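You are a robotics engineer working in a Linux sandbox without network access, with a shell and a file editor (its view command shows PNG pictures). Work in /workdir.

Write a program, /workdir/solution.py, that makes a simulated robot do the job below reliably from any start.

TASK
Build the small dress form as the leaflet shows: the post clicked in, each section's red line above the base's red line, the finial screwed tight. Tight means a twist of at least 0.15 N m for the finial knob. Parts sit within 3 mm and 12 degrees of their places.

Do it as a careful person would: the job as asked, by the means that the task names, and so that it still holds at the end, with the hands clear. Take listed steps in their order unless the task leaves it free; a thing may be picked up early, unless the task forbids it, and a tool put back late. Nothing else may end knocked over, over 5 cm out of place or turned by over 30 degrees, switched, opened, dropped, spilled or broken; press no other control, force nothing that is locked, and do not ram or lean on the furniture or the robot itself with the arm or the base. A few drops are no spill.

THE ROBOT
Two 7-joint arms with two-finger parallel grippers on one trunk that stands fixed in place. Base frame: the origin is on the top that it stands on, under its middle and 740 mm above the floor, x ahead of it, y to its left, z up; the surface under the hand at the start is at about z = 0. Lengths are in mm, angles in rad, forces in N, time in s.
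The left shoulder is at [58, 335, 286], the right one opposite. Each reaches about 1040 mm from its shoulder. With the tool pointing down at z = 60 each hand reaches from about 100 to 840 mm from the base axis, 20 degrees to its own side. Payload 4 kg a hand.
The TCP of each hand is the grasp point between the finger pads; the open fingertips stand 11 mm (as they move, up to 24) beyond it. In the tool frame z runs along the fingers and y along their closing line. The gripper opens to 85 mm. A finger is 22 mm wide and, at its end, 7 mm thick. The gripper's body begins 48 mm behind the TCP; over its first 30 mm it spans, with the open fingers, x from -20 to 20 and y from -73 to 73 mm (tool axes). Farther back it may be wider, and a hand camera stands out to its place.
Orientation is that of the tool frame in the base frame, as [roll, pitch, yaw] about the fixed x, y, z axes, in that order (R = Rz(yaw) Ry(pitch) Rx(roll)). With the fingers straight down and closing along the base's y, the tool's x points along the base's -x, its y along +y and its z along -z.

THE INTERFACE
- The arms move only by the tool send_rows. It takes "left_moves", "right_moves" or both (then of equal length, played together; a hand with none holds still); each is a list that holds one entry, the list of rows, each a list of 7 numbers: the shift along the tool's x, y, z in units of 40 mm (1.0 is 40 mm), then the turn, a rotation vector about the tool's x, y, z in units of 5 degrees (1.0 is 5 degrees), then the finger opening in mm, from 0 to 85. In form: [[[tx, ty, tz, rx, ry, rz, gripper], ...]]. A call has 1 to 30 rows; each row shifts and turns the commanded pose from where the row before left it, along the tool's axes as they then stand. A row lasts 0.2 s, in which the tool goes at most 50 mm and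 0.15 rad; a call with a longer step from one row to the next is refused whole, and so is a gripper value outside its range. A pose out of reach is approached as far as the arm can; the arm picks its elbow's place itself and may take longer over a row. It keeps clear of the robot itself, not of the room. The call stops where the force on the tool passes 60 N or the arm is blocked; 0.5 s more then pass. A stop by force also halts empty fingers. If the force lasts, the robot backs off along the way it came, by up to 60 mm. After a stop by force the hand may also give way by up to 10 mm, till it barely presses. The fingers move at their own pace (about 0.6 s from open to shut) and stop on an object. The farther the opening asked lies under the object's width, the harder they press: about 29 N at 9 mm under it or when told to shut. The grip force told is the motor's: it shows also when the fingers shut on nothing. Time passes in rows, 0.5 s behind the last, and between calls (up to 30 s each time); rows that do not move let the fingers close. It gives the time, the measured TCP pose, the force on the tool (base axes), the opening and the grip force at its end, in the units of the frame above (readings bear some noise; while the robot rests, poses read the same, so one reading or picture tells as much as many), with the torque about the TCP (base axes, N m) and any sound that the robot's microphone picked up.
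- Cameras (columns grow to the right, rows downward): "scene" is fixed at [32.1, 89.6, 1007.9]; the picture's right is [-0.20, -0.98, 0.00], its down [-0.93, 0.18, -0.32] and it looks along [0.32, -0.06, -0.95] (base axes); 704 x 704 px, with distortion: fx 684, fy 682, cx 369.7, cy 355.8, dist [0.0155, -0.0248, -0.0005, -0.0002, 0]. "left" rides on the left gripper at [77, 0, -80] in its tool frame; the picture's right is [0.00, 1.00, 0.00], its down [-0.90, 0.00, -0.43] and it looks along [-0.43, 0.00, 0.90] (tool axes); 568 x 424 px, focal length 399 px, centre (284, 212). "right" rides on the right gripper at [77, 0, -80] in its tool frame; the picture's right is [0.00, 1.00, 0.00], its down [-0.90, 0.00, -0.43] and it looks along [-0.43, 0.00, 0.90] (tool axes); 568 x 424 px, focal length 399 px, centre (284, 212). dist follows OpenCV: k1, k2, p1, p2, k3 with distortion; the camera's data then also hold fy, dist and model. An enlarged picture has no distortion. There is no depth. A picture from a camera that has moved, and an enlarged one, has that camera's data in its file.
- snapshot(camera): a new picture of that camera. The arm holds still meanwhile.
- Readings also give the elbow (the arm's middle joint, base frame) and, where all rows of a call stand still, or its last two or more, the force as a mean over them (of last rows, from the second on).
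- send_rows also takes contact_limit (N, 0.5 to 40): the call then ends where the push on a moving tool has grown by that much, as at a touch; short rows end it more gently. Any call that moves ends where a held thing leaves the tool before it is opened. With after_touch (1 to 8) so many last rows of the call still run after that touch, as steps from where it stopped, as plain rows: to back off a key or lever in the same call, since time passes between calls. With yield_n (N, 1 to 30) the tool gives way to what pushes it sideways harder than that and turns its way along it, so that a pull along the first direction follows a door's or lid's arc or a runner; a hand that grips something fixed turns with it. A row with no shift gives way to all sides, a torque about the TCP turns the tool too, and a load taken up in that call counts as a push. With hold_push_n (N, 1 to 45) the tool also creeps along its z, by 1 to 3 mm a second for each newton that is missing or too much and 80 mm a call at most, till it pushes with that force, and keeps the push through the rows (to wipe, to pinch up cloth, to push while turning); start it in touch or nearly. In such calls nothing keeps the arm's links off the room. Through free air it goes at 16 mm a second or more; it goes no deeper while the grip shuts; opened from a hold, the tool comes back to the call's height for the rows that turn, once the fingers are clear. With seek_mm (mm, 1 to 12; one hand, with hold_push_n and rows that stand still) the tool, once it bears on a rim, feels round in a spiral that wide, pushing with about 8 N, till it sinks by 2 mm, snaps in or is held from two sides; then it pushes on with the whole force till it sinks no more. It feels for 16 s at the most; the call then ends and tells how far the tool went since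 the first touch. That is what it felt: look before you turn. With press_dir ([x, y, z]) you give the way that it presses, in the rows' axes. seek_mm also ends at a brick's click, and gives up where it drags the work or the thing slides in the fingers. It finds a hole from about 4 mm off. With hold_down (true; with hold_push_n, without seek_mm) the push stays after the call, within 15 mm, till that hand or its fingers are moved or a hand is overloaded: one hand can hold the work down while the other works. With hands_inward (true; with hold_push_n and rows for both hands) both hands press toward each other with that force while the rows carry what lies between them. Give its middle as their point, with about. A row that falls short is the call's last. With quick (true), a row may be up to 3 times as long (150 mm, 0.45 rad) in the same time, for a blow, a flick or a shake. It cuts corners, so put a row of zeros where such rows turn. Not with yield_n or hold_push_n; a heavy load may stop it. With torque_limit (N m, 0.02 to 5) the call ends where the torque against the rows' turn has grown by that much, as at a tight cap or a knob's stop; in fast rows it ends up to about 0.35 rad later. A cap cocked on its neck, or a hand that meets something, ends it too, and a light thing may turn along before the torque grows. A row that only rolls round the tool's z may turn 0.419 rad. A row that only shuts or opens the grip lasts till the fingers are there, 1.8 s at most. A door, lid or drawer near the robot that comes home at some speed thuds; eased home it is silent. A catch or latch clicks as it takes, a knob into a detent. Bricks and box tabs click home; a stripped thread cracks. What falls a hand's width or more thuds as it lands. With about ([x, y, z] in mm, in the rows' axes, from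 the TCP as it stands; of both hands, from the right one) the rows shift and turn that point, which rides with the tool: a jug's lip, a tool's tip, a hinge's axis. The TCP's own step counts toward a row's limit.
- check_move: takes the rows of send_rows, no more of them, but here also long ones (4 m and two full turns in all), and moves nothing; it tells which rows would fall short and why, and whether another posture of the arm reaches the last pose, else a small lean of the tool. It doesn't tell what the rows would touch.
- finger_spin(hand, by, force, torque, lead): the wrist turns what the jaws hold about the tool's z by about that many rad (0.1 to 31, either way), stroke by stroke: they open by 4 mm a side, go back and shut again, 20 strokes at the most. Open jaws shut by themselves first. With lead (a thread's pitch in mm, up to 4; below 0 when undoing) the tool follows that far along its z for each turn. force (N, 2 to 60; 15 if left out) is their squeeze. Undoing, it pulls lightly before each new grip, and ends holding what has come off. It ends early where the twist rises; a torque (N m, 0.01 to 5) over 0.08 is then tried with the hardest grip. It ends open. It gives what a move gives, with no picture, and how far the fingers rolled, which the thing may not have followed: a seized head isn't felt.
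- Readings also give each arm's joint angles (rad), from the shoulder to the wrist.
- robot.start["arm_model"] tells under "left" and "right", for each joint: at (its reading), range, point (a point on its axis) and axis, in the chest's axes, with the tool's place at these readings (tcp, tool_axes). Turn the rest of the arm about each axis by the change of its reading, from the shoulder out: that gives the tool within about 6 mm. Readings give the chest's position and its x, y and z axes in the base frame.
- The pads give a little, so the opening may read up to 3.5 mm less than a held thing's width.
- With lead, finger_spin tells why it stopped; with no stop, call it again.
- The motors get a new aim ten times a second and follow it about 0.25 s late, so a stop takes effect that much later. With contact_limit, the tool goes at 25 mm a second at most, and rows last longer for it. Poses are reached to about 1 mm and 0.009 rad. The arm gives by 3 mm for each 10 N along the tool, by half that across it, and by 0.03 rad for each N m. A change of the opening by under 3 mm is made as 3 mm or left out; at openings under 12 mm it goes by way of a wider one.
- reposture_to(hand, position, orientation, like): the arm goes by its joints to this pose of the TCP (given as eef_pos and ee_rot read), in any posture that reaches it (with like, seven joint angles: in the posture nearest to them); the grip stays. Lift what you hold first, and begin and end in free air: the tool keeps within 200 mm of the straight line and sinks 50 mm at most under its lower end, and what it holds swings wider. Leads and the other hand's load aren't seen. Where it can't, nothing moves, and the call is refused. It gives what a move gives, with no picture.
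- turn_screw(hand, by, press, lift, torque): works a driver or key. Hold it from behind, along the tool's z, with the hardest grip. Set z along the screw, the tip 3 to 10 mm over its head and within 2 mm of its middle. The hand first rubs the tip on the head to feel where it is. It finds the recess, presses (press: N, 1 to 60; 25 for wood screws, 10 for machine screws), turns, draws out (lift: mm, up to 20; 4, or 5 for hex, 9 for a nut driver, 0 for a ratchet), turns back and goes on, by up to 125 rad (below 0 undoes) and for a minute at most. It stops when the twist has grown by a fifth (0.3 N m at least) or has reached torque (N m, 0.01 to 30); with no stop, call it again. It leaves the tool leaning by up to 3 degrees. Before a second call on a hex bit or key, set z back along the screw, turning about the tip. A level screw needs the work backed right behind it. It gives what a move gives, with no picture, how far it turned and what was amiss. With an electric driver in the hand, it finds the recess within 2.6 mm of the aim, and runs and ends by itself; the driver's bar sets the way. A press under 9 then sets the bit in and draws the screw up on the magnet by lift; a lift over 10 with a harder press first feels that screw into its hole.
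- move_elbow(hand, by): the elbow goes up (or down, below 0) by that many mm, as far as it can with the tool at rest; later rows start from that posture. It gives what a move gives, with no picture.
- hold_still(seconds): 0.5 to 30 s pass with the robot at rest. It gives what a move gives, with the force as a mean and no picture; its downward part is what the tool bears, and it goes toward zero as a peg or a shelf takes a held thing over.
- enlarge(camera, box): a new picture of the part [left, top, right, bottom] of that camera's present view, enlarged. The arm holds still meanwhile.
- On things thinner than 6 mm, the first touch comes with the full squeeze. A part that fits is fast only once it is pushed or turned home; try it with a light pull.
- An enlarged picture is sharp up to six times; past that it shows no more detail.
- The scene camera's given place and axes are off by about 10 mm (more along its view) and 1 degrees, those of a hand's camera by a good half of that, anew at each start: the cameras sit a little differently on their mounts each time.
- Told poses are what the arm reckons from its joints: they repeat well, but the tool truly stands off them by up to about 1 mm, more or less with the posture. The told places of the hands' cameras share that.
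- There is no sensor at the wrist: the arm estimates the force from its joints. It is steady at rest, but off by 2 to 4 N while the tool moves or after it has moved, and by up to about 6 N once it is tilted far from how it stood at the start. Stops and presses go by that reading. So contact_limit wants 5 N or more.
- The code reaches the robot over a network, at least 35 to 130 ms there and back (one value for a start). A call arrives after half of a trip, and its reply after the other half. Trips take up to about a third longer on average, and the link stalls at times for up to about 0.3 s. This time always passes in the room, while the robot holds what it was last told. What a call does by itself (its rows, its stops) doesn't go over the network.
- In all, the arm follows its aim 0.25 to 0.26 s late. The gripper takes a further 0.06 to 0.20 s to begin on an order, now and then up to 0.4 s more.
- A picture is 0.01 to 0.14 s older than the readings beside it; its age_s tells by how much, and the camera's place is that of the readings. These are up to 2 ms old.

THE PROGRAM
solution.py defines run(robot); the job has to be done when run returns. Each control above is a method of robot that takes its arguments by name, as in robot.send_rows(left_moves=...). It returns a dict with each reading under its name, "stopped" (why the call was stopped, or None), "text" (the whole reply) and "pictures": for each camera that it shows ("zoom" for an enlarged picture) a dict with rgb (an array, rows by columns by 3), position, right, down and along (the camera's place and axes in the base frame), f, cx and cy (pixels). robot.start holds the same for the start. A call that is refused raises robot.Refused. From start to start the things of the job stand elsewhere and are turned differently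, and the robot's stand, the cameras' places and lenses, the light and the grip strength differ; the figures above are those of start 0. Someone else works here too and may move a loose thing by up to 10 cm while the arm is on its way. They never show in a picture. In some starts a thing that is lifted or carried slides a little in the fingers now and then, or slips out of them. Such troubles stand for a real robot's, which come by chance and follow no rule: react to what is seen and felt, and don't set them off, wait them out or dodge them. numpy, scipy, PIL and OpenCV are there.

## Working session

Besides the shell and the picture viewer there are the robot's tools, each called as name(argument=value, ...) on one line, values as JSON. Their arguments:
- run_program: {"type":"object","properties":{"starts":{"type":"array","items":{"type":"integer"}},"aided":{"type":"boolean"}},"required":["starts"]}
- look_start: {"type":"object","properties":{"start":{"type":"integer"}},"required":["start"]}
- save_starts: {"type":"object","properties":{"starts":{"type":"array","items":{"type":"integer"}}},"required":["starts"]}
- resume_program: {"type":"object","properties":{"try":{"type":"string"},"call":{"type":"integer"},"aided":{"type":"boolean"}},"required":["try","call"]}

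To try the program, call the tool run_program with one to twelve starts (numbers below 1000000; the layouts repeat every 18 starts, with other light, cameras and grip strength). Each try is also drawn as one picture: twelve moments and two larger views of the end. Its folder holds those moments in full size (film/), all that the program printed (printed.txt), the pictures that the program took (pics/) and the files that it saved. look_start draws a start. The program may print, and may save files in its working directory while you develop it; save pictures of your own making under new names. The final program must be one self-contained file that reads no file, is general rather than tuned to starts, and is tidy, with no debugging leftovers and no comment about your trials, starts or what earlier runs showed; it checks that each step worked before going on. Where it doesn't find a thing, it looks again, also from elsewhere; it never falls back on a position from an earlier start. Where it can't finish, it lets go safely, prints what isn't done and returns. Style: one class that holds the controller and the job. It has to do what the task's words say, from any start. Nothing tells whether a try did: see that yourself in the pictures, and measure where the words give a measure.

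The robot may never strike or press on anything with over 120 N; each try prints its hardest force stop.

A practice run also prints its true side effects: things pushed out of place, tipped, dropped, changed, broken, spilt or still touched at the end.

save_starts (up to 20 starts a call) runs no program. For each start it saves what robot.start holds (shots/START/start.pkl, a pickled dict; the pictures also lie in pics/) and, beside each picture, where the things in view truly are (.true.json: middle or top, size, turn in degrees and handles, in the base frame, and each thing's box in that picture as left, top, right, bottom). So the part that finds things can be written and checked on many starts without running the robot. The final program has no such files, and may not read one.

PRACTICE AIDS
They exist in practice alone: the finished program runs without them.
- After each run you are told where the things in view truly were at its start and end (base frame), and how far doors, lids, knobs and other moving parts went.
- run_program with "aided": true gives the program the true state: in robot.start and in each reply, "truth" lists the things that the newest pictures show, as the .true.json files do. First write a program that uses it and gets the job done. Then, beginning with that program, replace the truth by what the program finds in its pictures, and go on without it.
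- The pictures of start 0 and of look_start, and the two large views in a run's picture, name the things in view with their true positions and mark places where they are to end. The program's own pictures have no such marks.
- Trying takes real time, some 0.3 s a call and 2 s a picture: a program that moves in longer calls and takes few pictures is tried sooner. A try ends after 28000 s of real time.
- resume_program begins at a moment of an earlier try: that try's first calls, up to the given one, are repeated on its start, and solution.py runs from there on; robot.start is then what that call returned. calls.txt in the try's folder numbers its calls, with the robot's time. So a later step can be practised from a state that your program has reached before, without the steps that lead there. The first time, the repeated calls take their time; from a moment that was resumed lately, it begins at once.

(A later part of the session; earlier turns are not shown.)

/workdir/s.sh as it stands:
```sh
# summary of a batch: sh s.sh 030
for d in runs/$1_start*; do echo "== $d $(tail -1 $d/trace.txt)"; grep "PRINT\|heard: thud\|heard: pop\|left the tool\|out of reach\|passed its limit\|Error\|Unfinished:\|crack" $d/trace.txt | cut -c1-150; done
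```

```bash
cd /workdir; sed -n 261,500p e_job.py
```

```text
            ends = [frame(at=distance * heading + 6 * UP) @ pose for distance in (20, 50)]
            cost = (norm(ends[1][:2, 3] - (340, 0)) / 40 - np.minimum(self.hand_gap(tree, np.array(ends), part_balls(name)), 80).sum() / 10
                    + 3 * self.chance.random())
            for height, yaw, lean in itertools.product((4, 9, 18), range(0, 360, 45), (0, 30)):
                if height < np.ptp(skin[:, 2]):
                    tool = leaning(yaw, lean, (*behind[:2], low + height)) @ lift(-tip_reach(0))
                    routes.append([tool @ lift(-BACK_OFF), tool, push @ tool, push @ tool @ lift(-BACK_OFF)])
                    costs.append(cost + height / 10)
        routes = np.array(routes)
        costs = np.where(self.hand_gap(cKDTree(skin), routes[:, 1], hand_balls(0)) > 1, costs, np.inf)
        rated = {hand: self.rate(hand, self.obstacles(hand, name), routes[None], [[0]]) for hand in HANDS}
        self.busy = hand = min(HANDS, key=lambda hand: (rated[hand][0][0] + costs[:, None]).min())
        self.jaws(hand, 0)
        way = self.travel(hand, routes[:, 0], rated[hand][0][0] + costs[:, None], rated[hand][1][0])
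        if way is not None:
            if self.nudge(hand, routes[way, 1], 5, 8):
                self.nudge(hand, routes[way, 2], 4, 8)
            self.glide(hand, self.aim[hand] @ lift(-BACK_OFF), 12)

    # The steps of the leaflet

    def height(self):
        """How far the held part is over its seat."""
        return (self.carried() - self.seat(self.held.name))[2, 3]

    def lower(self, height, stride, limit):
        """Moves the held part straight down to a height over its seat; tells whether it is there."""
        if self.height() > height:
            self.steer(lift(height - self.height()) @ self.carried(), stride, limit)
        return self.height() < height + 1

    def press(self, force, **options):
        """Pushes the held part straight down."""
        hand = self.held.hand
        self.rest(hand, 3, hold_push_n=force, press_dir=(-self.aim[hand][2, :3]).tolist(), **options)
        self.aim[hand] = frame(self.aim[hand][:3, :3], self.state[hand + "_eef_pos"])

    def seek(self, force):
        """Feels round for the way in; tells whether the part is still in line, as a small one may swing in the fingers."""
        self.press(force, seek_mm=3)
        if self.held.name in KINDS[-1]:
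            self.check_hold()
        return self.begun(self.held.name, self.carried())

    def watch_foot(self, hand, name, pose):
        shape = SHAPES[name]
        return self.watch(hand, carry(pose, UP * min(shape.height / 4, 15)), min(2.4 * shape.span, 75))

    def follow_form(self, anchor, shots):
        """Corrects the form's place by pictures of its base or its post; tells whether it stands about where it did."""
        pose = self.poses[anchor]
        found, score = fit(anchor, pose, shots, (4, 4, 1, 0.05, 0.05, 0.3), (8, 5, 3, 2, 1.5, 1, 1), self.covers(anchor))
        if score > 0.35:
            self.place("base", found @ inv(pose) @ self.poses["base"])
        return score > 0.35

    def line_up(self, turned):
        """Brings the held part to just over its entry, by what the free hand's camera shows of it and of the form."""
        held = self.held
        anchor, entry = "base" if held.name == "post" else "post", self.entry(held.name)
        for _ in range(3):
            shots = self.watch_foot(OTHER[held.hand], held.name, lift(-10) @ self.carried())
            if not self.follow_form(anchor, shots):
                raise Mishap(f"the {anchor} is no longer where it was")
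            self.hold_in(shots)
            goal = lift(entry + HOVER) @ self.seat(held.name) @ turned
            near = shift(held.name, self.carried(), goal) < 7
            self.park(OTHER[held.hand])
            self.steer(goal, 5, 10)
            if near:
                return self.lower(entry + 3, 3, 8)
        raise Mishap("it cannot be lined up")

    def click_post(self):
        """Feels the held post into the base and pushes until it clicks; tells whether it did."""
        self.clicked = False
        if not self.lower(6, 1.5, 7):
            self.seek(15)
        for force in (30, 42):
            if self.height() < 10 and not self.clicked:
                self.press(force)
        return self.clicked

    def thread(self):
        """Lowers the held part over the post until it rests on its seat; tells whether it did."""
        hand, engaged = self.held.hand, max(2, self.entry(self.held.name) - STUD - 4)
        for _ in range(4):
            if self.lower(engaged, 1.5, 6) and self.lower(5, 4, 12):
                self.glide(hand, lift(-3 - self.height()) @ self.aim[hand], 1, contact_limit=7)
                return True
            if not self.seek(8):
                break
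        return False

    def spin(self, hand, by, torque):
        reply = self.note(self.robot.finger_spin(hand=hand, by=by, force=15, lead=1.0, torque=torque))
        return "rose to the torque" in reply["text"]

    def screw(self):
        """Sets the held finial on the stud and turns it until it is tight; tells whether it found the stud."""
        held = self.held
        self.lower(2, 0.7, 5)
        if self.height() > 8.5 and not (self.seek(8) and self.height() < 8.5):
            return False
        self.held = None
        self.tight = any(self.spin(held.hand, 25, 0.21) for _ in range(5))
        self.spin(held.hand, 3, 0.3)
        return True

    def mount(self):
        """Puts the held part on the form and lets go of it."""
        held = self.held
        step = {"post": self.click_post, "finial": self.screw}.get(held.name, self.thread)
        hover = self.entry(held.name) + HOVER
        if not (self.begun(held.name, held.origin) and step()):
            self.hoist(60)
            self.check_hold()
            seats = self.seat(held.name) @ SYMMETRY[held.name]
            turned = inv(seats[0]) @ self.bring(seats, hover, self.crossing(held.hand, seats @ inv(held.pose)))
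            for _ in range(3):
                self.line_up(turned)
                if step():
                    break
                self.hoist()
            else:
                raise Mishap("it does not go into its place")
        self.held = held
        self.release(self.seat(held.name))

    def at_form(self, name, pose, distance):
        return norm((pose - self.seat(name))[:2, 3]) < distance

    def begun(self, name, pose):
        """Whether a part in this pose is on the form, however loosely."""
        return self.at_form(name, pose, 8) and pose[2, 2] > 0.9 and (pose - self.seat(name))[2, 3] > -5

    def done(self, name):
        off = inv(self.seat(name)) @ self.poses[name]
        return (self.begun(name, self.poses[name]) and off[2, 3] < 3 and (name not in SECTIONS or off[0, 0] > 0.985)
                and {"post": self.clicked, "finial": self.tight}.get(name, True))

    def locate(self, name):
        """Looks for a part that was last at the form, on its seat or caught on the stud; tells whether it is there."""
        self.last_seen = self.poses.pop(name, self.last_seen)
        self.park(self.busy)
        for height in (0, self.entry(name) - STUD)[:self.at_form(name, self.last_seen, 200) * (1 + (name in SECTIONS))]:
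            self.poses[name] = start = lift(height) @ self.seat(name)
            shots = self.watch_foot(OTHER[self.busy], name, start)
            for guess in (start, lift(5) @ start, *(start @ spun(angle) for angle in (-20, 20) if height)):
                pose, score = self.measure(name, guess, shots, 4, self.covers(name))
                if (score > (0.33 if name in SECTIONS else 0.48) and self.begun(name, pose)
                        and (name == "post" or coloured(name, pose, shots))):
                    self.poses[name] = pose
                    return True
            del self.poses[name]
        return False

    def recover(self, name):
        """Empties the hand, gets it clear, and finds the base and the part anew."""
        if self.held:
            self.put_back()
        else:
            self.withdraw(self.busy, self.opening[self.busy] or 45)
        self.park(OTHER[self.busy])
        middle = carry(self.poses["base"], 20 * UP)
        if not (self.follow_form("base", self.watch(self.busy, middle, 90)) or self.search(["base"], middle)):
            raise Mishap("the base is nowhere to be seen")
        if not (self.locate(name) or self.search([name], self.last_seen[:3, 3])):
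            raise Mishap("it is nowhere to be seen")

    def advance(self, name, shunned):
        """Takes a part one leg on: onto the form, or to a place on the table where it gets a new grip."""
        for hand in HANDS:
            self.park(hand)
        for spare in (24 if name in SECTIONS else 18, 9):
            leg = self.plan(name, grips(name, spare), shunned)
            if leg:
                break
        else:
            if not self.begun(name, self.poses[name]):
                self.shove(name)
            raise Mishap("no hand can grip it where it lies")
        hand, choice, place = leg
        shunned.append((hand, choice))
        if place is None:
            self.take(hand, name, grips(name, spare)[choice], self.seat(name), self.entry(name) + HOVER)
            self.mount()
            if not self.locate(name):
                raise Mishap("it is not seen on the form")
            return
        self.take(hand, name, grips(name, spare)[choice], place, 60)
        self.hoist(60)
        self.check_hold()
        place = self.bring(place @ SYMMETRY[name], 60)
        self.check_hold()
        self.set_down(place)
        shunned.pop()
        if place[2, 2] < 0.99 and not self.search([name], place[:3, 3]):
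            raise Mishap("it is nowhere to be seen")

    def install(self, name):
        """Works at a part until it is seen to be in its place."""
        shunned, mishaps, astray = [], [], name not in self.poses
        for _ in range(30):
            try:
                self.recover(name) if astray else self.advance(name, shunned)
                astray = False
            except (Mishap, self.robot.Refused) as mishap:
                mishaps.append(str(mishap))
                if mishaps.count(mishaps[-1]) > 5:
                    raise Unfinished(f"{name}: {mishap}") from None
                print(f"{name}: {mishap}; trying again")
                astray = True
            if not astray and self.done(name):
                self.poses[name] = self.seat(name)
                self.built.append(name)
                return
        raise Unfinished(f"the {name} would not go on")

    def let_go(self):
        """Frees the hand that holds a part: on a free spot, or else on whatever lies right under it."""
        with contextlib.suppress(Mishap, self.robot.Refused):
            self.put_back()
        if self.held:
            with contextlib.suppress(Mishap):
                self.steer(lift(-self.carried()[2, 3] - 50) @ self.carried(), 4, 6)
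                self.release(self.carried())

    def build(self):
        try:
            self.get_bearings()
            for name in ORDER:
                self.install(name)
            print("The dress form is built.")
        except (Unfinished, self.robot.Refused) as error:
            print(f"Stopped, since {error}. Not in place: {', '.join(self.loose())}.")
            if self.held:
                self.let_go()
        for hand in HANDS:
            self.park(hand)
```

```bash
cd /workdir; for s in 58 60 65 55; do echo == $s; grep -n -i "finger_spin" runs/044_start$s/trace.txt | cut -c1-420; done; cat tw.py | head -60; cat e8.py
```

```text
== 58
378:     ! 891 1996.3 finger_spin ['fingers rolled: 16.93', 'strokes: 6']
381:     ! 892 2068.3 finger_spin ['fingers rolled: 15.533', 'strokes: 6']
384:     ! 893 2108.8 finger_spin ['fingers rolled: 5.847', 'strokes: 4', 'stopped: the twist at the wrist rose to the torque asked for']
387:     ! 894 2136.1 finger_spin ['fingers rolled: 3.002', 'strokes: 3']
== 60
287:     ! 662 1469.0 finger_spin ['fingers rolled: 15.359', 'strokes: 6']
290:     ! 663 1529.2 finger_spin ['fingers rolled: 13.439', 'strokes: 5']
293:     ! 664 1581.7 finger_spin ['fingers rolled: 8.762', 'strokes: 5', 'stopped: the twist at the wrist rose to the torque asked for']
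296:     ! 665 1604.1 finger_spin ['fingers rolled: 3.002', 'strokes: 2']
== 65
263:     ! 598 1332.1 finger_spin ['fingers rolled: 16.406', 'strokes: 6']
266:     ! 599 1391.5 finger_spin ['fingers rolled: 12.566', 'strokes: 5']
269:     ! 600 1444.5 finger_spin ['fingers rolled: 8.762', 'strokes: 5', 'stopped: the twist at the wrist rose to the torque asked for']
272:     ! 601 1473.1 finger_spin ['fingers rolled: 3.002', 'strokes: 3']
== 55
278:     ! 640 1475.1 finger_spin ['fingers rolled: 14.137', 'strokes: 6']
281:     ! 641 1535.9 finger_spin ['fingers rolled: 13.439', 'strokes: 5']
284:     ! 642 1601.4 finger_spin ['fingers rolled: 10.542', 'strokes: 6', 'stopped: the twist at the wrist rose to the torque asked for']
287:     ! 643 1613.2 finger_spin ['fingers rolled: 0.017', 'strokes: 2', 'stopped: the twist at the wrist rose to the torque asked for']

import pickle, time
np.set_printoptions(precision=2,suppress=True,linewidth=200)
NAMES={'dress form base':'base','form post':'post','neck disc':'disc','finial knob':'finial',**{n+' section':n for n in SECTIONS}}
def true_pose(name,t):
    R=spun(t['yaw'])
    if name=='post' and t['tilt']>45: R=R@spun(90,(1,0,0))
    if name=='finial' and t['tilt']>45: R=R@spun(t['tilt'],(0,1,0))
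    return frame(at=t['centre'])@R@lift(-SHAPES[name].height/2)
def true_world(b,T):
    b.poses={NAMES[n]:true_pose(NAMES[n],t) for n,t in T.items() if n in NAMES}
    xy=np.moveaxis(np.indices(GRID_SHAPE),0,-1)*CELL+GRID; room=[]
    for n,t in T.items():
        if 'board' in n:
            l=(xy-t['centre'][:2])@spun(t['yaw'])[:2,:2]; b.floor[(np.abs(l)<np.array(t['size'][:2])/2+4).all(-1)]=9
        if 'leaflet' in n:
            u,s=np.meshgrid(np.linspace(-210,210,43),np.linspace(0,1,30)); 
            room.append(carry(frame(at=[*t['centre'][:2],0])@spun(t['yaw']),np.column_stack([u.ravel(),-96.5+135*s.ravel(),265*s.ravel()])))
            y,z=np.meshgrid(np.arange(-900,900,20),np.arange(0,1000,20)); room.append(np.column_stack([y.ravel()*0+t['centre'][0]+93,y.ravel(),z.ravel()]))
        if 'shorts' in n:
            c=np.array(t['corners'],float); u,v=[a.ravel()[:,None] for a in np.meshgrid(*[np.linspace(0,1,20)]*2)]
            p=(c[0]*(1-u)+c[1]*u)*(1-v)+(c[3]*(1-u)+c[2]*u)*v
            room+=[p*[1,1,0]+UP*z for z in (20,60,100)]
    x,z=np.meshgrid(np.arange(-100,900,20),np.arange(0,1000,20)); room.append(np.column_stack([x.ravel(),x.ravel()*0+T['post parts board']['centre'][1]-445,z.ravel()]))
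    b.room=np.vstack(room)

TR=[]
def say(*a): TR.append(' '.join(str(x) for x in a))
def extra(r): return [l.replace("the force on the tool changed by as much as was asked; the commanded pose now lies on the row's line, as far along as the tool got",'contact')[:260] for l in r['text'].split('\n') if l and not any(l.startswith(k) for k in('chest','left_','right_','time_s','left joints','right joints','truth','head pan','stops so far'))]
def brief(b,h,tag=''):
    r=b.state; say(' ',tag,'t',r['time_s'],h,r[h+'_eef_pos'],'F',r[h+'_force'],'w',r[h+'_width'],r[h+'_finger_force'],'q',r[h+'_joint angles'])
def draw(name,pose,shot,covers=()):
    im=np.ascontiguousarray(shot.rgb).copy()
    tc=inv(shot.camera)@pose; P,_,K=outline(SHAPES[name],inv(tc)[:3,3],covers); L=carry(tc,P)
    for uv,kind in zip(pixels(shot,L[L[:,2]>20]),K[L[:,2]>20]):
        if np.abs(uv).max()<3000: cv2.circle(im,tuple(int(round(x*16)) for x in uv),14,[(0,255,255),(0,255,0),(255,255,0),(255,0,255)][kind],-1,cv2.LINE_AA,4)
    return im
def sheet(ims,out,cols=3):
    from PIL import Image
    ims=[cv2.resize(i,(ims[0].shape[1],ims[0].shape[0])) for i in ims]; ims+=[ims[0]*0]*(-len(ims)%cols)
    Image.fromarray(np.vstack([np.hstack(ims[i:i+cols]) for i in range(0,len(ims),cols)])).save(out)
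def desc(p):
    yaw=np.degrees(np.arctan2(p[0,1],-p[1,1])); R=(spun(-yaw)@p); return f'y{yaw:.0f} L{np.degrees(np.arctan2(R[0,2],-R[2,2])):.0f} {p[:3,3].round()}'
def pd(name,p): return f"{carry(p,UP*SHAPES[name].height/2).round(1)} tilt {np.degrees(np.arccos(np.clip(p[2,2],-1,1))):.1f} yaw {np.degrees(np.arctan2(p[1,0],p[0,0])):.1f}"
def deg(p): return untwist(p)*[1,1,1,57.3,57.3,57.3]
LOG=[]
def log(tag,name,pose,shot,score,covers=()):
    im=draw(name,pose,shot,covers); cv2.putText(im,f'{len(LOG)} {tag} {score:.2f}',(5,26),0,.9,(255,255,0),2); LOG.append(cv2.resize(im,(426,318),interpolation=cv2.INTER_AREA))
def flush():
    for i in range(0,len(LOG),12): sheet(LOG[i:i+12],f'log{i//12}.png',4)
    open('trace.txt','w').write('\n'.join(TR)+'\n')
def dump(b): return {k:v for k,v in vars(b).items() if k not in('robot','state','links','chest')}
def save(b,f='state.pkl'): pickle.dump(dump(b),open(f,'wb'))
def load_shot(path,width,mount=np.eye(4)):
    import json
    from PIL import Image
    j=json.load(open(path+'.json')); axes=Rotation.from_matrix(np.column_stack([j['right'],j['down'],j['along']])).as_matrix(); told=frame(axes,j['position'])
    return SimpleNamespace(rgb=np.array(Image.open(path+'.png').convert('RGB')),tool=told@inv(LENS),camera=told@mount,f=j['f'],cache={},centre=np.array([j['cx'],j['cy']])-.5,width=width)
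class Spy:
    def __init__(s,r): s.r=r; s.start=r.start; s.Refused=r.Refused; s.n=0; s.T={t['name']:t for t in r.start.get('truth',[])}; s.t=0
trace('survey','search','take','bring','set_down','click_post','thread','screw','locate','recover','put_back','install','spin','line_up','shove')
D=DressFormBuilder
_fit=fit; QUIET=[0]
def note_fit(who,name,pose,p,s,shots,covers=()):
    m=frame(at=SHAPES[name].middle); say('    fit',len(LOG),who,name,len(shots),f'{s:.2f}',deg(inv(pose@m)@p@m),pd(name,p))
    for sh in (shots if who in('line_up','locate','hold_in') else shots[-1:]): log(who,name,p,sh,s,covers)
LAST={}
def fit(name,pose,shots,slack,reaches,covers=(),leeway=.5):
    import sys
    p,s=_fit(name,pose,shots,slack,reaches,covers,leeway); who=sys._getframe(1).f_code.co_name
    if who in('measure','follow_form'): who=sys._getframe(2).f_code.co_name
    LAST[id(p)]=(s,p)
    if who not in('slid','settle','<listcomp>','<genexpr>','calibrate','hold_in') and not(who=='approach' and len(shots) in(1,3) and s>.4): note_fit(who,name,pose,p,s,shots,covers)
    return p,s
def wrap(n,after):
    f=getattr(D,n)
    def w(s,*a,**k):
        r=f(s,*a,**k); after(s,r,*a,**k); return r
    setattr(D,n,w)
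def tru(s,name):
    return [(t['centre'],t['yaw'],t['tilt']) for k,t in s.robot.T.items() if NAMES.get(k)==name]
_hi=D.hold_in
def hi(s,shots):
    p0=s.carried()
    try: _hi(s,shots)
    except Mishap: note_fit('hold_in',s.held.name,p0,p0,0,shots); raise
    note_fit('hold_in',s.held.name,p0,s.carried(),_fit(s.held.name,s.carried(),shots,[.01]*6,(1,))[1],shots)
D.hold_in=hi
wrap('plan',lambda s,r,name,ch,sh:say('  plan',r[0],desc(ch[r[1]].pose),'w',round(ch[r[1]].width,1),round(ch[r[1]].gape),None if r[2] is None else pd(name,r[2])) if r else say('  no plan'))
wrap('jaws',lambda s,r,h,o:s.state[h+'_finger_force']>.5 and say('    jaws',round(o,1),r,s.state[h+'_finger_force']))
wrap('press',lambda s,r,*a,**k:say('    press',a,k,s.carried()[:3,3],round(s.height(),1),s.state[s.held.hand+'_force']))
wrap('steer',lambda s,r,p,*a:say('    steer',r,p[:3,3],(s.carried()[:3,3]-p[:3,3]).round(1),s.state[s.held.hand+'_force']))
_rel=D.release
def rel(s,pose): say('    release',s.carried()[:3,3],s.state[s.held.hand+'_force']); _rel(s,pose)
D.release=rel
_ins=D.install
def ins(s,name):
    save(s,f'state_{name}.pkl'); _ins(s,name); say('TRUE',name,tru(s,name),'want',pd(name,s.seat(name)))
D.install=ins
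NM=[0]
def print(*a):
    say('PRINT',*a); NM[0]+=1
    if NM[0]>10: raise RuntimeError('too many')
def run(robot):
    import traceback
    r=Spy(robot); b=DressFormBuilder(r); t0=time.process_time()
    try: b.build()
    except Exception: say(traceback.format_exc())
    finally: say('END calls',r.n,'t',r.t,'cpu',round(time.process_time()-t0),b.built); save(b); flush()

_fw=D.find_way
def fw(s,h,g,c,*a):
    t0=time.process_time(); r=_fw(s,h,g,c,*a); dt=time.process_time()-t0
    if s.held and s.held.hand==h and r[1]:
        q=np.vstack([np.linspace(a,b,20) for a,b in zip(r[1],r[1][1:])]); p=s.chain(h,q)[0][:,:3,3]; d=norm(np.diff(p,axis=0),axis=1)
        say('    carry len',round(d.sum()),'chord',round(norm(p[-1]-p[0])),'z',p[[0,-1],2].round(),'max',round(p[:,2].max()),'joints',np.abs(np.diff(q,axis=0)).sum().round(1))
    if dt>3 or r[0] is None or len(r[1])>4: say('    way',h,len(g),r[0],r[1] and len(r[1]),round(dt,1))
    return r
D.find_way=fw
```

```bash
cd /workdir; sh s.sh 044; ls runs/044_start58; cat runs/044_start58/printed.txt | tail -30
```

```text
== runs/044_start55 END calls 654 t 1639.9 cpu 266 ['post', 'hip', 'waist', 'bust', 'shoulder', 'disc', 'finial']
PRINT hip: it is no longer where it was; trying again
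PRINT bust: it is out of reach; trying again
PRINT The dress form is built.
== runs/044_start56 END calls 569 t 1430.7 cpu 213 ['post', 'hip', 'waist', 'bust', 'shoulder', 'disc', 'finial']
PRINT The dress form is built.
== runs/044_start58 END calls 905 t 2165.9 cpu 329 ['post', 'hip', 'waist', 'bust', 'shoulder', 'disc', 'finial']
     ! 182 413.2 send_rows ["right hand out of reach, approached as far as the arm can: row 1, 2, 3 (row 1: the arm would meet the robot's body; short
     ! 199 452.2 send_rows ["right hand out of reach, approached as far as the arm can: row 1 (row 1: the arm would meet the robot's body; short by 0.
     ! 200 453.0 send_rows ["right hand out of reach, approached as far as the arm can: row 1 (row 1: the arm would meet the robot's body; short by 0.
     ! 218 510.4 send_rows ["right hand out of reach, approached as far as the arm can: row 1, 2, 3 (row 1: the arm would meet the robot's body; short
PRINT post: it does not go into its place; trying again
PRINT post: it is not seen on the form; trying again
PRINT The dress form is built.
== runs/044_start59 END calls 702 t 1670.5 cpu 274 ['post', 'hip', 'waist', 'bust', 'shoulder', 'disc', 'finial']
PRINT post: it is not seen on the form; trying again
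     ! 217 444.1 send_rows ["right hand out of reach, approached as far as the arm can: row 3 (row 3: the arm would meet the robot's body; short by 3.
PRINT The dress form is built.
== runs/044_start60 END calls 677 t 1636.4 cpu 280 ['post', 'hip', 'waist', 'bust', 'shoulder', 'disc', 'finial']
PRINT post: it is not seen on the form; trying again
     ! 261 551.6 send_rows ['stopped in row 5 (left hand): the held thing left the tool; the commanded pose is now the measured one']
PRINT waist: it slipped out of the fingers; trying again
PRINT The dress form is built.
== runs/044_start62 END calls 895 t 2106.6 cpu 338 ['post', 'hip', 'waist', 'bust', 'shoulder', 'disc', 'finial']
PRINT post: the way on is barred; trying again
PRINT post: the way on is barred; trying again
PRINT post: it is no longer where it was; trying again
PRINT waist: it is no longer where it was; trying again
PRINT The dress form is built.
== runs/044_start63 END calls 567 t 1434.0 cpu 214 ['post', 'hip', 'waist', 'bust', 'shoulder', 'disc', 'finial']
PRINT The dress form is built.
== runs/044_start64 END calls 807 t 1952.7 cpu 349 ['post', 'hip', 'waist', 'bust', 'shoulder', 'disc', 'finial']
     ! 451 975.6 send_rows ['heard: thud', 'stopped in row 5 (left hand): the held thing left the tool; the commanded pose is now the measured one']
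PRINT shoulder: it slipped out of the fingers; trying again
     ! 628 1355.8 send_rows ['stopped in row 10 (right hand): the held thing left the tool; the commanded pose is now the measured one']
PRINT finial: it slipped out of the fingers; trying again
PRINT The dress form is built.
== runs/044_start65 END calls 612 t 1502.3 cpu 223 ['post', 'hip', 'waist', 'bust', 'shoulder', 'disc', 'finial']
PRINT The dress form is built.
== runs/044_start66 END calls 711 t 1682.5 cpu 276 ['post', 'hip', 'waist', 'bust', 'shoulder', 'disc', 'finial']
PRINT waist: the way on is barred; trying again
PRINT The dress form is built.
== runs/044_start67 END calls 643 t 1538.5 cpu 238 ['post', 'hip', 'waist', 'bust', 'shoulder', 'disc', 'finial']
     ! 331 677.8 send_rows ['heard: thud', 'stopped in row 5 (right hand): the held thing left the tool; the commanded pose is now the measured one']
PRINT bust: it slipped out of the fingers; trying again
PRINT The dress form is built.
== runs/044_start68 END calls 658 t 1648.3 cpu 247 ['post', 'hip', 'waist', 'bust', 'shoulder', 'disc', 'finial']
PRINT The dress form is built.
calls.txt
film
film.png
log0.png
log1.png
log2.png
log3.png
log4.png
log5.png
log6.png
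log7.png
log8.png
log9.png
pics
printed.txt
solution.py
state.pkl
state_bust.pkl
state_disc.pkl
state_finial.pkl
state_hip.pkl
state_post.pkl
state_shoulder.pkl
state_waist.pkl
trace.txt
```

```bash
cd /workdir; cat runs/044_start58/printed.txt | tail; sed -n 370,400p runs/044_start58/trace.txt | cut -c1-300; tail -22 runs/044_start58/calls.txt | cut -c1-260; sed -n 60,100p tw.py
```

```text
    steer True [358.82 -41.04 274.  ] [0. 0. 0.] [-0.1, -1.4, 0.4]
    steer True [358.82 -41.04 257.  ] [0. 0. 0.] [0.3, -1.9, 1.9]
   -> line_up True
[887 t1924] screw
     ! 888 1927.7 send_rows ['stopped in row 15 (right hand): contact']
     ! 890 1931.2 send_rows ['stopped in row 9 (right hand): contact']
    steer False [358.82 -41.04 245.8 ] [0. 0. 4.] [0.9, -1.7, 1.4]
[890 t1931] spin right 25 0.21
     ! 891 1996.3 finger_spin ['fingers rolled: 16.93', 'strokes: 6']
   -> spin False
[891 t1996] spin right 25 0.21
     ! 892 2068.3 finger_spin ['fingers rolled: 15.533', 'strokes: 6']
   -> spin False
[892 t2068] spin right 25 0.21
     ! 893 2108.8 finger_spin ['fingers rolled: 5.847', 'strokes: 4', 'stopped: the twist at the wrist rose to the torque asked for']
   -> spin True
[893 t2109] spin right 3 0.3
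     ! 894 2136.1 finger_spin ['fingers rolled: 3.002', 'strokes: 3']
   -> spin False
   -> screw True
    release [359.77 -40.88 246.57] [1.7, -0.6, -0.4]
[896 t2139] locate finial
    fit 111 locate finial 2 0.89 [-0.35  0.47  1.16  0.64 -0.08  0.  ] [359.3 -40.8 262. ] tilt 0.6 yaw -101.4
   -> locate True
TRUE finial [] want [358.8 -41.  260.8] tilt 0.0 yaw -101.4
PRINT The dress form is built.
END calls 905 t 2165.9 cpu 329 ['post', 'hip', 'waist', 'bust', 'shoulder', 'disc', 'finial']
884 1918.3 s reposture_to
885 1921.2 s reposture_to
886 1922.2 s send_rows
887 1924.0 s send_rows
888 1927.7 s send_rows
889 1928.8 s send_rows
890 1931.2 s send_rows
891 1996.3 s finger_spin
892 2068.3 s finger_spin
893 2108.8 s finger_spin
894 2136.1 s finger_spin
895 2137.1 s send_rows
896 2139.0 s send_rows
897 2143.7 s reposture_to
898 2147.5 s reposture_to
899 2151.9 s reposture_to
900 2152.0 s enlarge
901 2156.3 s reposture_to
902 2158.9 s reposture_to
903 2159.0 s enlarge
904 2162.9 s reposture_to
905 2165.9 s reposture_to
    def __init__(s,r): s.r=r; s.start=r.start; s.Refused=r.Refused; s.n=0; s.T={t['name']:t for t in r.start.get('truth',[])}; s.t=0
    def __getattr__(s,k):
        def f(**kw):
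            s.n+=1
            try: r=getattr(s.r,k)(**kw)
            except s.Refused as e: say('     ! refused',k,str(e)[:200]); raise
            s.t=r.get('time_s',s.t); x=extra(r) if k not in('snapshot','enlarge') else []
            if x or r.get('stopped'): say('     !',s.n,s.t,k,x or r['stopped'])
            for t in r.get('truth',[]): s.T[t['name']]=t
            return r
        return f
def trace(*names):
    for n in names:
        def w(s,*a,_f=getattr(DressFormBuilder,n),_n=n,**k):
            show=lambda x: x if isinstance(x,(str,int,float,list,tuple,bool,np.bool_)) or x is None else x.round() if getattr(x,'ndim',0)==1 and len(x)<8 else '.'
            say(f'[{s.robot.n} t{s.robot.t:.0f}]',_n,*map(show,a)); r=_f(s,*a,**k)
            if r is not None: say('   ->',_n,show(r))
            return r
        setattr(DressFormBuilder,n,w)
_rec=recognise
def recognise(name,place,shots,*a):
    s,p=_rec(name,place,shots,*a)
    if s>.33: say('    rec',name,len(shots),round(s,2),pd(name,p))
    return s,p
def data(n):
    import glob
    return pickle.load(open(glob.glob(f'/workdir/runs/*_start{n}/data.pkl')[0],'rb'))
COLS=np.array([(0,110,0),(255,200,150),(150,150,0),(220,100,40),(120,0,120),(255,230,0),(255,0,0),(0,0,0),(0,200,255),(230,230,230),(0,0,255),(90,90,90)],np.uint8)
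def plot(b,T=None):
    im=np.dstack([b.floor*12+60*(b.sightings.sum(0)>0)]*3).astype(np.uint8); px=lambda p:((np.atleast_2d(p)[:,:2]-GRID)/CELL).round().astype(int).clip(0,np.array(GRID_SHAPE)-1).T
    im[tuple(px(b.room))]=(80,160,255)
    for n,p in b.poses.items(): im[tuple(px(carry(p,SHAPES[n].skin)))]=COLS[SHAPES[n].paint]
    im=np.ascontiguousarray(im)
    for n,t in (T or {}).items():
        if 'size' in t and ('board' in n or 'leaflet' in n):
            c=carry(frame(at=t['centre'])@spun(t['yaw']),np.array([(1,1,0),(1,-1,0),(-1,-1,0),(-1,1,0)])*t['size']/2); cv2.polylines(im,[px(c).T[:,::-1].astype(np.int32)],True,(0,255,0),1)
        if 'corners' in t: cv2.polylines(im,[px(np.array(t['corners'])).T[:,::-1].astype(np.int32)],True,(0,255,0),1)
    return im[50:420,90:810][::-1,::-1]
def boot(robot,n,st):
    r=Spy(robot); r.start={**pickle.load(open(f'/workdir/shots/{n%18}/start.pkl','rb')),**robot.start}
    b=DressFormBuilder(r); vars(b).update(pickle.load(open('/workdir/runs/'+st,'rb'))); return r,b
```

```bash
cd /workdir; grep -h "finger_spin" runs/04[14]_start*/trace.txt | cut -c1-150 | awk '{$1="";$2=""; print}' | head -100
```

```text
  1741.4 finger_spin ['fingers rolled: 15.708', 'strokes: 6']
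  1801.2 finger_spin ['fingers rolled: 13.614', 'strokes: 5']
  1853.7 finger_spin ['fingers rolled: 8.762', 'strokes: 5', 'stopped: the twist at the wrist rose to the torque asked for']
  1882.1 finger_spin ['fingers rolled: 1.571', 'strokes: 4', 'stopped: it turns too hard, or the strokes slip, at about 0.28 N m']
  2174.8 finger_spin ['fingers rolled: 17.802', 'strokes: 6']
  2234.4 finger_spin ['fingers rolled: 12.566', 'strokes: 5']
  2286.6 finger_spin ['fingers rolled: 7.854', 'strokes: 5', 'stopped: the twist at the wrist rose to the torque asked for']
  2301.7 finger_spin ['fingers rolled: 0.82', 'strokes: 2', 'stopped: the twist at the wrist rose to the torque asked for']
  1802.7 finger_spin ['fingers rolled: 15.01', 'strokes: 6']
  1863.9 finger_spin ['fingers rolled: 13.614', 'strokes: 5']
  1926.2 finger_spin ['fingers rolled: 9.652', 'strokes: 6', 'stopped: the twist at the wrist rose to the torque asked for']
  1938.3 finger_spin ['fingers rolled: 0.017', 'strokes: 2', 'stopped: the twist at the wrist rose to the torque asked for']
  2902.1 finger_spin ['fingers rolled: 16.93', 'strokes: 6']
  2964.6 finger_spin ['fingers rolled: 12.566', 'strokes: 5']
  3019.6 finger_spin ['fingers rolled: 8.762', 'strokes: 5', 'stopped: the twist at the wrist rose to the torque asked for']
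  3051.3 finger_spin ['fingers rolled: 3.002', 'strokes: 4']
  1549.8 finger_spin ['fingers rolled: 16.232', 'strokes: 6']
  1614.0 finger_spin ['fingers rolled: 12.566', 'strokes: 5']
  1671.6 finger_spin ['fingers rolled: 8.744', 'strokes: 5', 'stopped: the twist at the wrist rose to the torque asked for']
  1683.8 finger_spin ['fingers rolled: 0.035', 'strokes: 2', 'stopped: the twist at the wrist rose to the torque asked for']
  1454.9 finger_spin ['fingers rolled: 15.533', 'strokes: 6']
  1518.3 finger_spin ['fingers rolled: 13.788', 'strokes: 5']
  1571.7 finger_spin ['fingers rolled: 8.308', 'strokes: 5', 'stopped: the twist at the wrist rose to the torque asked for']
  1583.6 finger_spin ['fingers rolled: 0.175', 'strokes: 2', 'stopped: the twist at the wrist rose to the torque asked for']
  1439.9 finger_spin ['fingers rolled: 15.708', 'strokes: 6']
  1499.4 finger_spin ['fingers rolled: 12.566', 'strokes: 5']
  1564.5 finger_spin ['fingers rolled: 10.332', 'strokes: 6', 'stopped: the twist at the wrist rose to the torque asked for']
  1576.1 finger_spin ['fingers rolled: 0.035', 'strokes: 2', 'stopped: the twist at the wrist rose to the torque asked for']
  1417.1 finger_spin ['fingers rolled: 16.232', 'strokes: 6']
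  1488.9 finger_spin ['fingers rolled: 15.708', 'strokes: 6']
  1542.3 finger_spin ['fingers rolled: 7.697', 'strokes: 5', 'stopped: the twist at the wrist rose to the torque asked for']
  1570.9 finger_spin ['fingers rolled: 2.443', 'strokes: 4', 'stopped: the twist at the wrist rose to the torque asked for']
  1437.5 finger_spin ['fingers rolled: 15.708', 'strokes: 6']
  1497.2 finger_spin ['fingers rolled: 12.566', 'strokes: 5']
  1559.9 finger_spin ['fingers rolled: 10.105', 'strokes: 6', 'stopped: the twist at the wrist rose to the torque asked for']
  1571.5 finger_spin ['fingers rolled: 0.192', 'strokes: 2', 'stopped: the twist at the wrist rose to the torque asked for']
  1526.0 finger_spin ['fingers rolled: 15.359', 'strokes: 6']
  1585.5 finger_spin ['fingers rolled: 12.566', 'strokes: 5']
  1649.8 finger_spin ['fingers rolled: 10.105', 'strokes: 6', 'stopped: the twist at the wrist rose to the torque asked for']
  1661.7 finger_spin ['fingers rolled: 0.017', 'strokes: 2', 'stopped: the twist at the wrist rose to the torque asked for']
  1998.1 finger_spin ['fingers rolled: 15.533', 'strokes: 6']
  2057.3 finger_spin ['fingers rolled: 12.566', 'strokes: 5']
  2121.9 finger_spin ['fingers rolled: 10.105', 'strokes: 6', 'stopped: the twist at the wrist rose to the torque asked for']
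  2139.1 finger_spin ['fingers rolled: 2.147', 'strokes: 3', 'stopped: the twist at the wrist rose to the torque asked for']
  1475.1 finger_spin ['fingers rolled: 14.137', 'strokes: 6']
  1535.9 finger_spin ['fingers rolled: 13.439', 'strokes: 5']
  1601.4 finger_spin ['fingers rolled: 10.542', 'strokes: 6', 'stopped: the twist at the wrist rose to the torque asked for']
  1613.2 finger_spin ['fingers rolled: 0.017', 'strokes: 2', 'stopped: the twist at the wrist rose to the torque asked for']
  1269.9 finger_spin ['fingers rolled: 15.533', 'strokes: 6']
  1329.2 finger_spin ['fingers rolled: 12.566', 'strokes: 5']
  1393.1 finger_spin ['fingers rolled: 9.652', 'strokes: 6', 'stopped: the twist at the wrist rose to the torque asked for']
  1404.8 finger_spin ['fingers rolled: 0.035', 'strokes: 2', 'stopped: the twist at the wrist rose to the torque asked for']
  1996.3 finger_spin ['fingers rolled: 16.93', 'strokes: 6']
  2068.3 finger_spin ['fingers rolled: 15.533', 'strokes: 6']
  2108.8 finger_spin ['fingers rolled: 5.847', 'strokes: 4', 'stopped: the twist at the wrist rose to the torque asked for']
  2136.1 finger_spin ['fingers rolled: 3.002', 'strokes: 3']
  1508.1 finger_spin ['fingers rolled: 14.312', 'strokes: 6']
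  1568.5 finger_spin ['fingers rolled: 13.439', 'strokes: 5']
  1632.5 finger_spin ['fingers rolled: 9.931', 'strokes: 6', 'stopped: the twist at the wrist rose to the torque asked for']
  1644.4 finger_spin ['fingers rolled: 0.017', 'strokes: 2', 'stopped: the twist at the wrist rose to the torque asked for']
  1469.0 finger_spin ['fingers rolled: 15.359', 'strokes: 6']
  1529.2 finger_spin ['fingers rolled: 13.439', 'strokes: 5']
  1581.7 finger_spin ['fingers rolled: 8.762', 'strokes: 5', 'stopped: the twist at the wrist rose to the torque asked for']
  1604.1 finger_spin ['fingers rolled: 3.002', 'strokes: 2']
  1935.5 finger_spin ['fingers rolled: 14.661', 'strokes: 6']
  1994.9 finger_spin ['fingers rolled: 12.566', 'strokes: 5']
  2061.8 finger_spin ['fingers rolled: 11.327', 'strokes: 6', 'stopped: the twist at the wrist rose to the torque asked for']
  2073.4 finger_spin ['fingers rolled: 0.035', 'strokes: 2', 'stopped: the twist at the wrist rose to the torque asked for']
  1271.7 finger_spin ['fingers rolled: 17.279', 'strokes: 6']
  1343.7 finger_spin ['fingers rolled: 15.708', 'strokes: 6']
  1382.9 finger_spin ['fingers rolled: 5.445', 'strokes: 4', 'stopped: the twist at the wrist rose to the torque asked for']
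  1409.0 finger_spin ['fingers rolled: 1.047', 'strokes: 3', 'stopped: the twist at the wrist rose to the torque asked for']
  1791.6 finger_spin ['fingers rolled: 15.01', 'strokes: 6']
  1863.2 finger_spin ['fingers rolled: 15.708', 'strokes: 6']
  1913.7 finger_spin ['fingers rolled: 7.418', 'strokes: 5', 'stopped: the twist at the wrist rose to the torque asked for']
  1925.5 finger_spin ['fingers rolled: 0.035', 'strokes: 2', 'stopped: the twist at the wrist rose to the torque asked for']
  1332.1 finger_spin ['fingers rolled: 16.406', 'strokes: 6']
  1391.5 finger_spin ['fingers rolled: 12.566', 'strokes: 5']
  1444.5 finger_spin ['fingers rolled: 8.762', 'strokes: 5', 'stopped: the twist at the wrist rose to the torque asked for']
  1473.1 finger_spin ['fingers rolled: 3.002', 'strokes: 3']
  1534.2 finger_spin ['fingers rolled: 16.232', 'strokes: 6']
  1594.4 finger_spin ['fingers rolled: 13.439', 'strokes: 5']
  1646.1 finger_spin ['fingers rolled: 8.308', 'strokes: 5', 'stopped: the twist at the wrist rose to the torque asked for']
  1657.4 finger_spin ['fingers rolled: 0.035', 'strokes: 2', 'stopped: the twist at the wrist rose to the torque asked for']
  1388.4 finger_spin ['fingers rolled: 17.977', 'strokes: 6']
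  1460.2 finger_spin ['fingers rolled: 15.708', 'strokes: 6']
  1498.8 finger_spin ['fingers rolled: 4.712', 'strokes: 4', 'stopped: the twist at the wrist rose to the torque asked for']
  1510.8 finger_spin ['fingers rolled: 0.035', 'strokes: 2', 'stopped: the twist at the wrist rose to the torque asked for']
  1478.1 finger_spin ['fingers rolled: 16.406', 'strokes: 6']
  1537.5 finger_spin ['fingers rolled: 12.566', 'strokes: 5']
  1591.8 finger_spin ['fingers rolled: 9.372', 'strokes: 5', 'stopped: the twist at the wrist rose to the torque asked for']
  1615.7 finger_spin ['fingers rolled: 1.134', 'strokes: 3', 'stopped: the twist at the wrist rose to the torque asked for']
```

```bash
cd /workdir; awk '/install post/,/install hip/' runs/044_start58/trace.txt | cut -c1-330
```

```text
[109 t204] install post
  plan right y90 L-45 [ 0.  9. 89.] w 13.6 32 None
[111 t226] take right post . . 38.0
    fit 0 approach post 2 0.75 [ 0.53 -0.39  0.07  0.01  0.1   2.  ] [ 322.1 -330.2   27. ] tilt 89.8 yaw -10.0
    fit 1 approach post 4 0.79 [ 0.03 -1.01 -0.63  0.07  0.05 -0.72] [ 322.4 -329.2   25.9] tilt 89.7 yaw -10.0
    jaws 0 13.9 24.6
    fit 2 check_hold post 1 0.88 [ 0.46 -1.21 -0.37  0.44  0.02 -0.12] [ 322.2 -329.1   85.2] tilt 90.2 yaw -10.4
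[130 t263] bring . 38.0 [0. 0.]
    carry len 925 chord 270 z [ 95. 137.] max 164 joints 12.4
    way right 9 8 6 5.3
   -> bring .
[144 t294] line_up .
    fit 3 line_up base 2 0.79 [ 0.18 -0.77  1.   -0.    0.01  0.07] [355.6 -32.7  15. ] tilt 0.0 yaw -101.6
    fit 5 hold_in post 2 0.33 [ 1.18 -1.26  1.95 13.94  0.04 -0.05] [361.2 -32.4 171.5] tilt 13.9 yaw 78.3
    steer True [355.6  -32.66  48.  ] [0. 0. 0.] [-0.9, -3.4, 0.2]
    fit 7 line_up base 2 0.81 [ 0.28 -0.07  0.51 -0.    0.01  0.05] [355.5 -32.9  14.5] tilt 0.0 yaw -101.6
    fit 9 hold_in post 2 0.73 [ -1.49 -19.81  -3.18  17.23  -0.41   0.05] [378.8 -39.  166.2] tilt 17.2 yaw 78.4
    steer True [355.47 -32.91  48.  ] [0. 0. 0.] [0.3, -2.4, 0.4]
    fit 11 line_up base 2 0.71 [ 0.34  0.18  0.47  0.    0.   -0.09] [355.6 -33.3  14.5] tilt 0.0 yaw -101.6
    fit 13 hold_in post 2 0.66 [ 0.57  0.02  0.24 -0.17 -0.04  1.28] [355.5 -32.4 170.2] tilt 0.2 yaw 79.7
    steer True [355.59 -33.28  48.  ] [0. 0. 0.] [0.1, -2.1, 0.3]
    steer True [355.59 -33.28  31.  ] [0. 0. 0.] [-0.7, -2.5, 0.8]
   -> line_up True
[178 t394] click_post
    steer False [355.59 -33.28  16.  ] [ 1.   0.8 12.4] [-0.7, -3.3, 0.3]
     ! 182 413.2 send_rows ["right hand out of reach, approached as far as the arm can: row 1, 2, 3 (row 1: the arm would meet the robot's body; short by 0.0 mm and 0.0 rad)"]
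    press (15,) {'seek_mm': 3} [356.58 -32.51  28.39] 18.4 [-0.7, -3.4, 0.3]
   -> click_post False
[183 t414] line_up .
    fit 15 line_up base 2 0.69 [-0.15 -0.01  0.81  0.01  0.   -0.1 ] [355.6 -33.1  14.8] tilt 0.0 yaw -101.7
    fit 17 hold_in post 2 0.65 [-1.02  0.76 -0.06  0.01  0.07  0.65] [355.7 -33.4 169.9] tilt 0.1 yaw 79.0
    steer True [355.61 -33.13  48.  ] [ 0.  0. -0.] [-1.4, -3.7, -2.6]
    steer True [355.61 -33.13  31.  ] [ 0.  0. -0.] [-0.9, -4.6, 0.3]
   -> line_up True
[195 t446] click_post
    steer True [355.61 -33.13  16.  ] [0. 0. 0.] [-0.9, -4.9, -0.2]
     ! 199 452.2 send_rows ["right hand out of reach, approached as far as the arm can: row 1 (row 1: the arm would meet the robot's body; short by 0.0 mm and 0.0 rad)"]
    press (30,) {} [355.58 -33.37  18.14] 8.1 [-0.8, -4.9, -0.2]
     ! 200 453.0 send_rows ["right hand out of reach, approached as far as the arm can: row 1 (row 1: the arm would meet the robot's body; short by 0.0 mm and 0.0 rad)"]
    press (42,) {} [355.58 -33.37  18.14] 8.1 [-0.7, -4.9, -0.1]
   -> click_post False
[201 t454] line_up .
    fit 19 line_up base 2 0.81 [ 0.57 -0.18  0.47  0.   -0.    0.11] [355.3 -33.7  14.5] tilt 0.0 yaw -101.6
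    fit 21 hold_in post 2 0.69 [-0.05 -0.13  0.22  0.43  0.66 -1.8 ] [355.8 -33.3 170.2] tilt 0.8 yaw 76.5
    steer True [355.32 -33.65  48.  ] [0. 0. 0.] [-0.3, -2.6, -0.8]
    steer False [355.32 -33.65  31.  ] [ 0.3 -0.3  6.4] [-1.1, -3.0, 0.1]
   -> line_up False
[214 t489] click_post
    steer False [355.59 -33.99  16.  ] [-0.5  0.6 21.2] [-1.1, -2.9, 0.2]
     ! 218 510.4 send_rows ["right hand out of reach, approached as far as the arm can: row 1, 2, 3 (row 1: the arm would meet the robot's body; short by 0.0 mm and 0.0 rad)"]
    press (15,) {'seek_mm': 3} [355.09 -33.39  37.18] 27.2 [-1.1, -2.9, 0.2]
   -> click_post False
PRINT post: it does not go into its place; trying again
[219 t511] recover post
[219 t511] put_back
    fit 23 check_hold post 1 0.78 [ 0.5  -1.85  0.1  -0.18 -0.75 -0.12] [358.7 -34.8 170.1] tilt 0.6 yaw 77.5
[221 t512] bring . 60 .
    carry len 382 chord 261 z [128. 103.] max 128 joints 12.4
    way right 10 2 5 0.5
   -> bring .
[242 t547] set_down .
    steer True [ 343.55 -209.06   30.29] [ 0. -0.  0.] [0.0, -1.2, 1.7]
     ! 244 551.4 send_rows ['stopped in row 4 (right hand): contact']
     ! 246 554.1 send_rows ['stopped in row 6 (right hand): contact']
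    steer False [ 343.55 -209.06   20.29] [ 0.  -0.   9.8] [-0.4, -1.3, -0.7]
    release [ 343.55 -209.06   30.11] [-0.4, -1.3, -0.7]
    fit 24 recover base 2 0.76 [ 0.23  1.45  0.73 -0.02  0.   -0.19] [356.7 -34.2  14.7] tilt 0.0 yaw -101.8
[254 t574] locate post
    fit 25 locate post 2 0.16 [-0.42  0.42  0.89  0.71  0.48  0.88] [357.  -33.9 132.9] tilt 0.9 yaw -100.9
    fit 27 locate post 2 0.15 [ 1.57  0.52 -2.49  0.26 -0.27 -0.71] [356.8 -35.7 134.5] tilt 0.4 yaw -102.5
   -> locate False
[262 t595] search ['post'] [ 344. -209.   25.]
[262 t595] survey [ 344. -209.] 0 ['post']
   -> survey []
[268 t609] survey [ 344. -209.] 90.0 ['post']
    rec post 3 0.49 [ 322.2 -329.5   29.1] tilt 90.0 yaw -10.9
   -> survey ['post']
   -> search True
  plan right y90 L-55 [  0.  11. 167.] w 13.6 32 None
[282 t642] take right post . . 38.0
    way right 3 0 5 0.4
    fit 29 approach post 2 0.67 [ 0.72 -0.43 -1.59 -0.4   0.24  3.11] [ 323.3 -328.1   28.7] tilt 89.5 yaw -10.6
    fit 30 approach post 4 0.76 [-0.06 -0.06  0.01 -0.03  0.03  0.58] [ 323.3 -328.1   28.8] tilt 89.7 yaw -10.6
    jaws 0 15.6 25.1
    fit 31 check_hold post 1 0.92 [-0.42 -1.03 -0.   -0.01  0.03 -0.01] [ 323.1 -327.3   87.1] tilt 89.4 yaw -10.5
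[300 t677] bring . 38.0 [0. 0.]
    carry len 714 chord 360 z [ 99. 215.] max 248 joints 15.5
    way right 6 2 5 2.7
   -> bring .
[330 t724] line_up .
    fit 32 line_up base 2 0.76 [-0.46 -1.2   0.63  0.    0.    0.14] [355.6 -33.5  14.6] tilt 0.0 yaw -101.7
    fit 34 hold_in post 2 0.76 [-0.97  1.27  1.06 -0.19  0.54 12.98] [355.2 -34.7 171.1] tilt 0.6 yaw 91.2
    steer True [355.61 -33.48  48.  ] [0. 0. 0.] [-2.3, -2.0, 0.3]
    steer True [355.61 -33.48  31.  ] [0. 0. 0.] [-0.8, -1.8, 0.9]
   -> line_up True
[342 t760] click_post
    steer True [355.61 -33.48  16.  ] [0. 0. 0.] [-1.0, -2.8, 0.6]
     ! 344 763.8 send_rows ['heard: snap']
    press (30,) {} [356.47 -33.32   9.54] -0.5 [-4.2, -1.7, 18.6]
   -> click_post True
    release [356.47 -33.32   9.54] [-4.2, -1.7, 18.6]
[346 t767] locate post
    fit 36 locate post 2 0.67 [ 6.21  3.89  1.44  0.79 -0.6  -2.21] [358.  -40.2 133.4] tilt 1.0 yaw -103.9
    fit 38 locate post 2 0.67 [ 6.17  3.92 -3.5   0.74 -0.66 -2.35] [358.1 -40.1 133.5] tilt 1.0 yaw -104.0
   -> locate False
PRINT post: it is not seen on the form; trying again
[354 t789] recover post
    fit 40 recover base 2 0.51 [ 7.78  6.19  0.93 -0.    0.01  0.02] [360.1 -42.3  14.9] tilt 0.0 yaw -101.7
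[364 t811] locate post
    fit 41 locate post 2 0.70 [-1.21 -2.04  1.53  0.53 -0.43  4.22] [358.2 -40.6 133.5] tilt 0.7 yaw -97.4
   -> locate True
TRUE post [] want [360.1 -42.3 132. ] tilt 0.0 yaw -101.7
[373 t836] install hip
```

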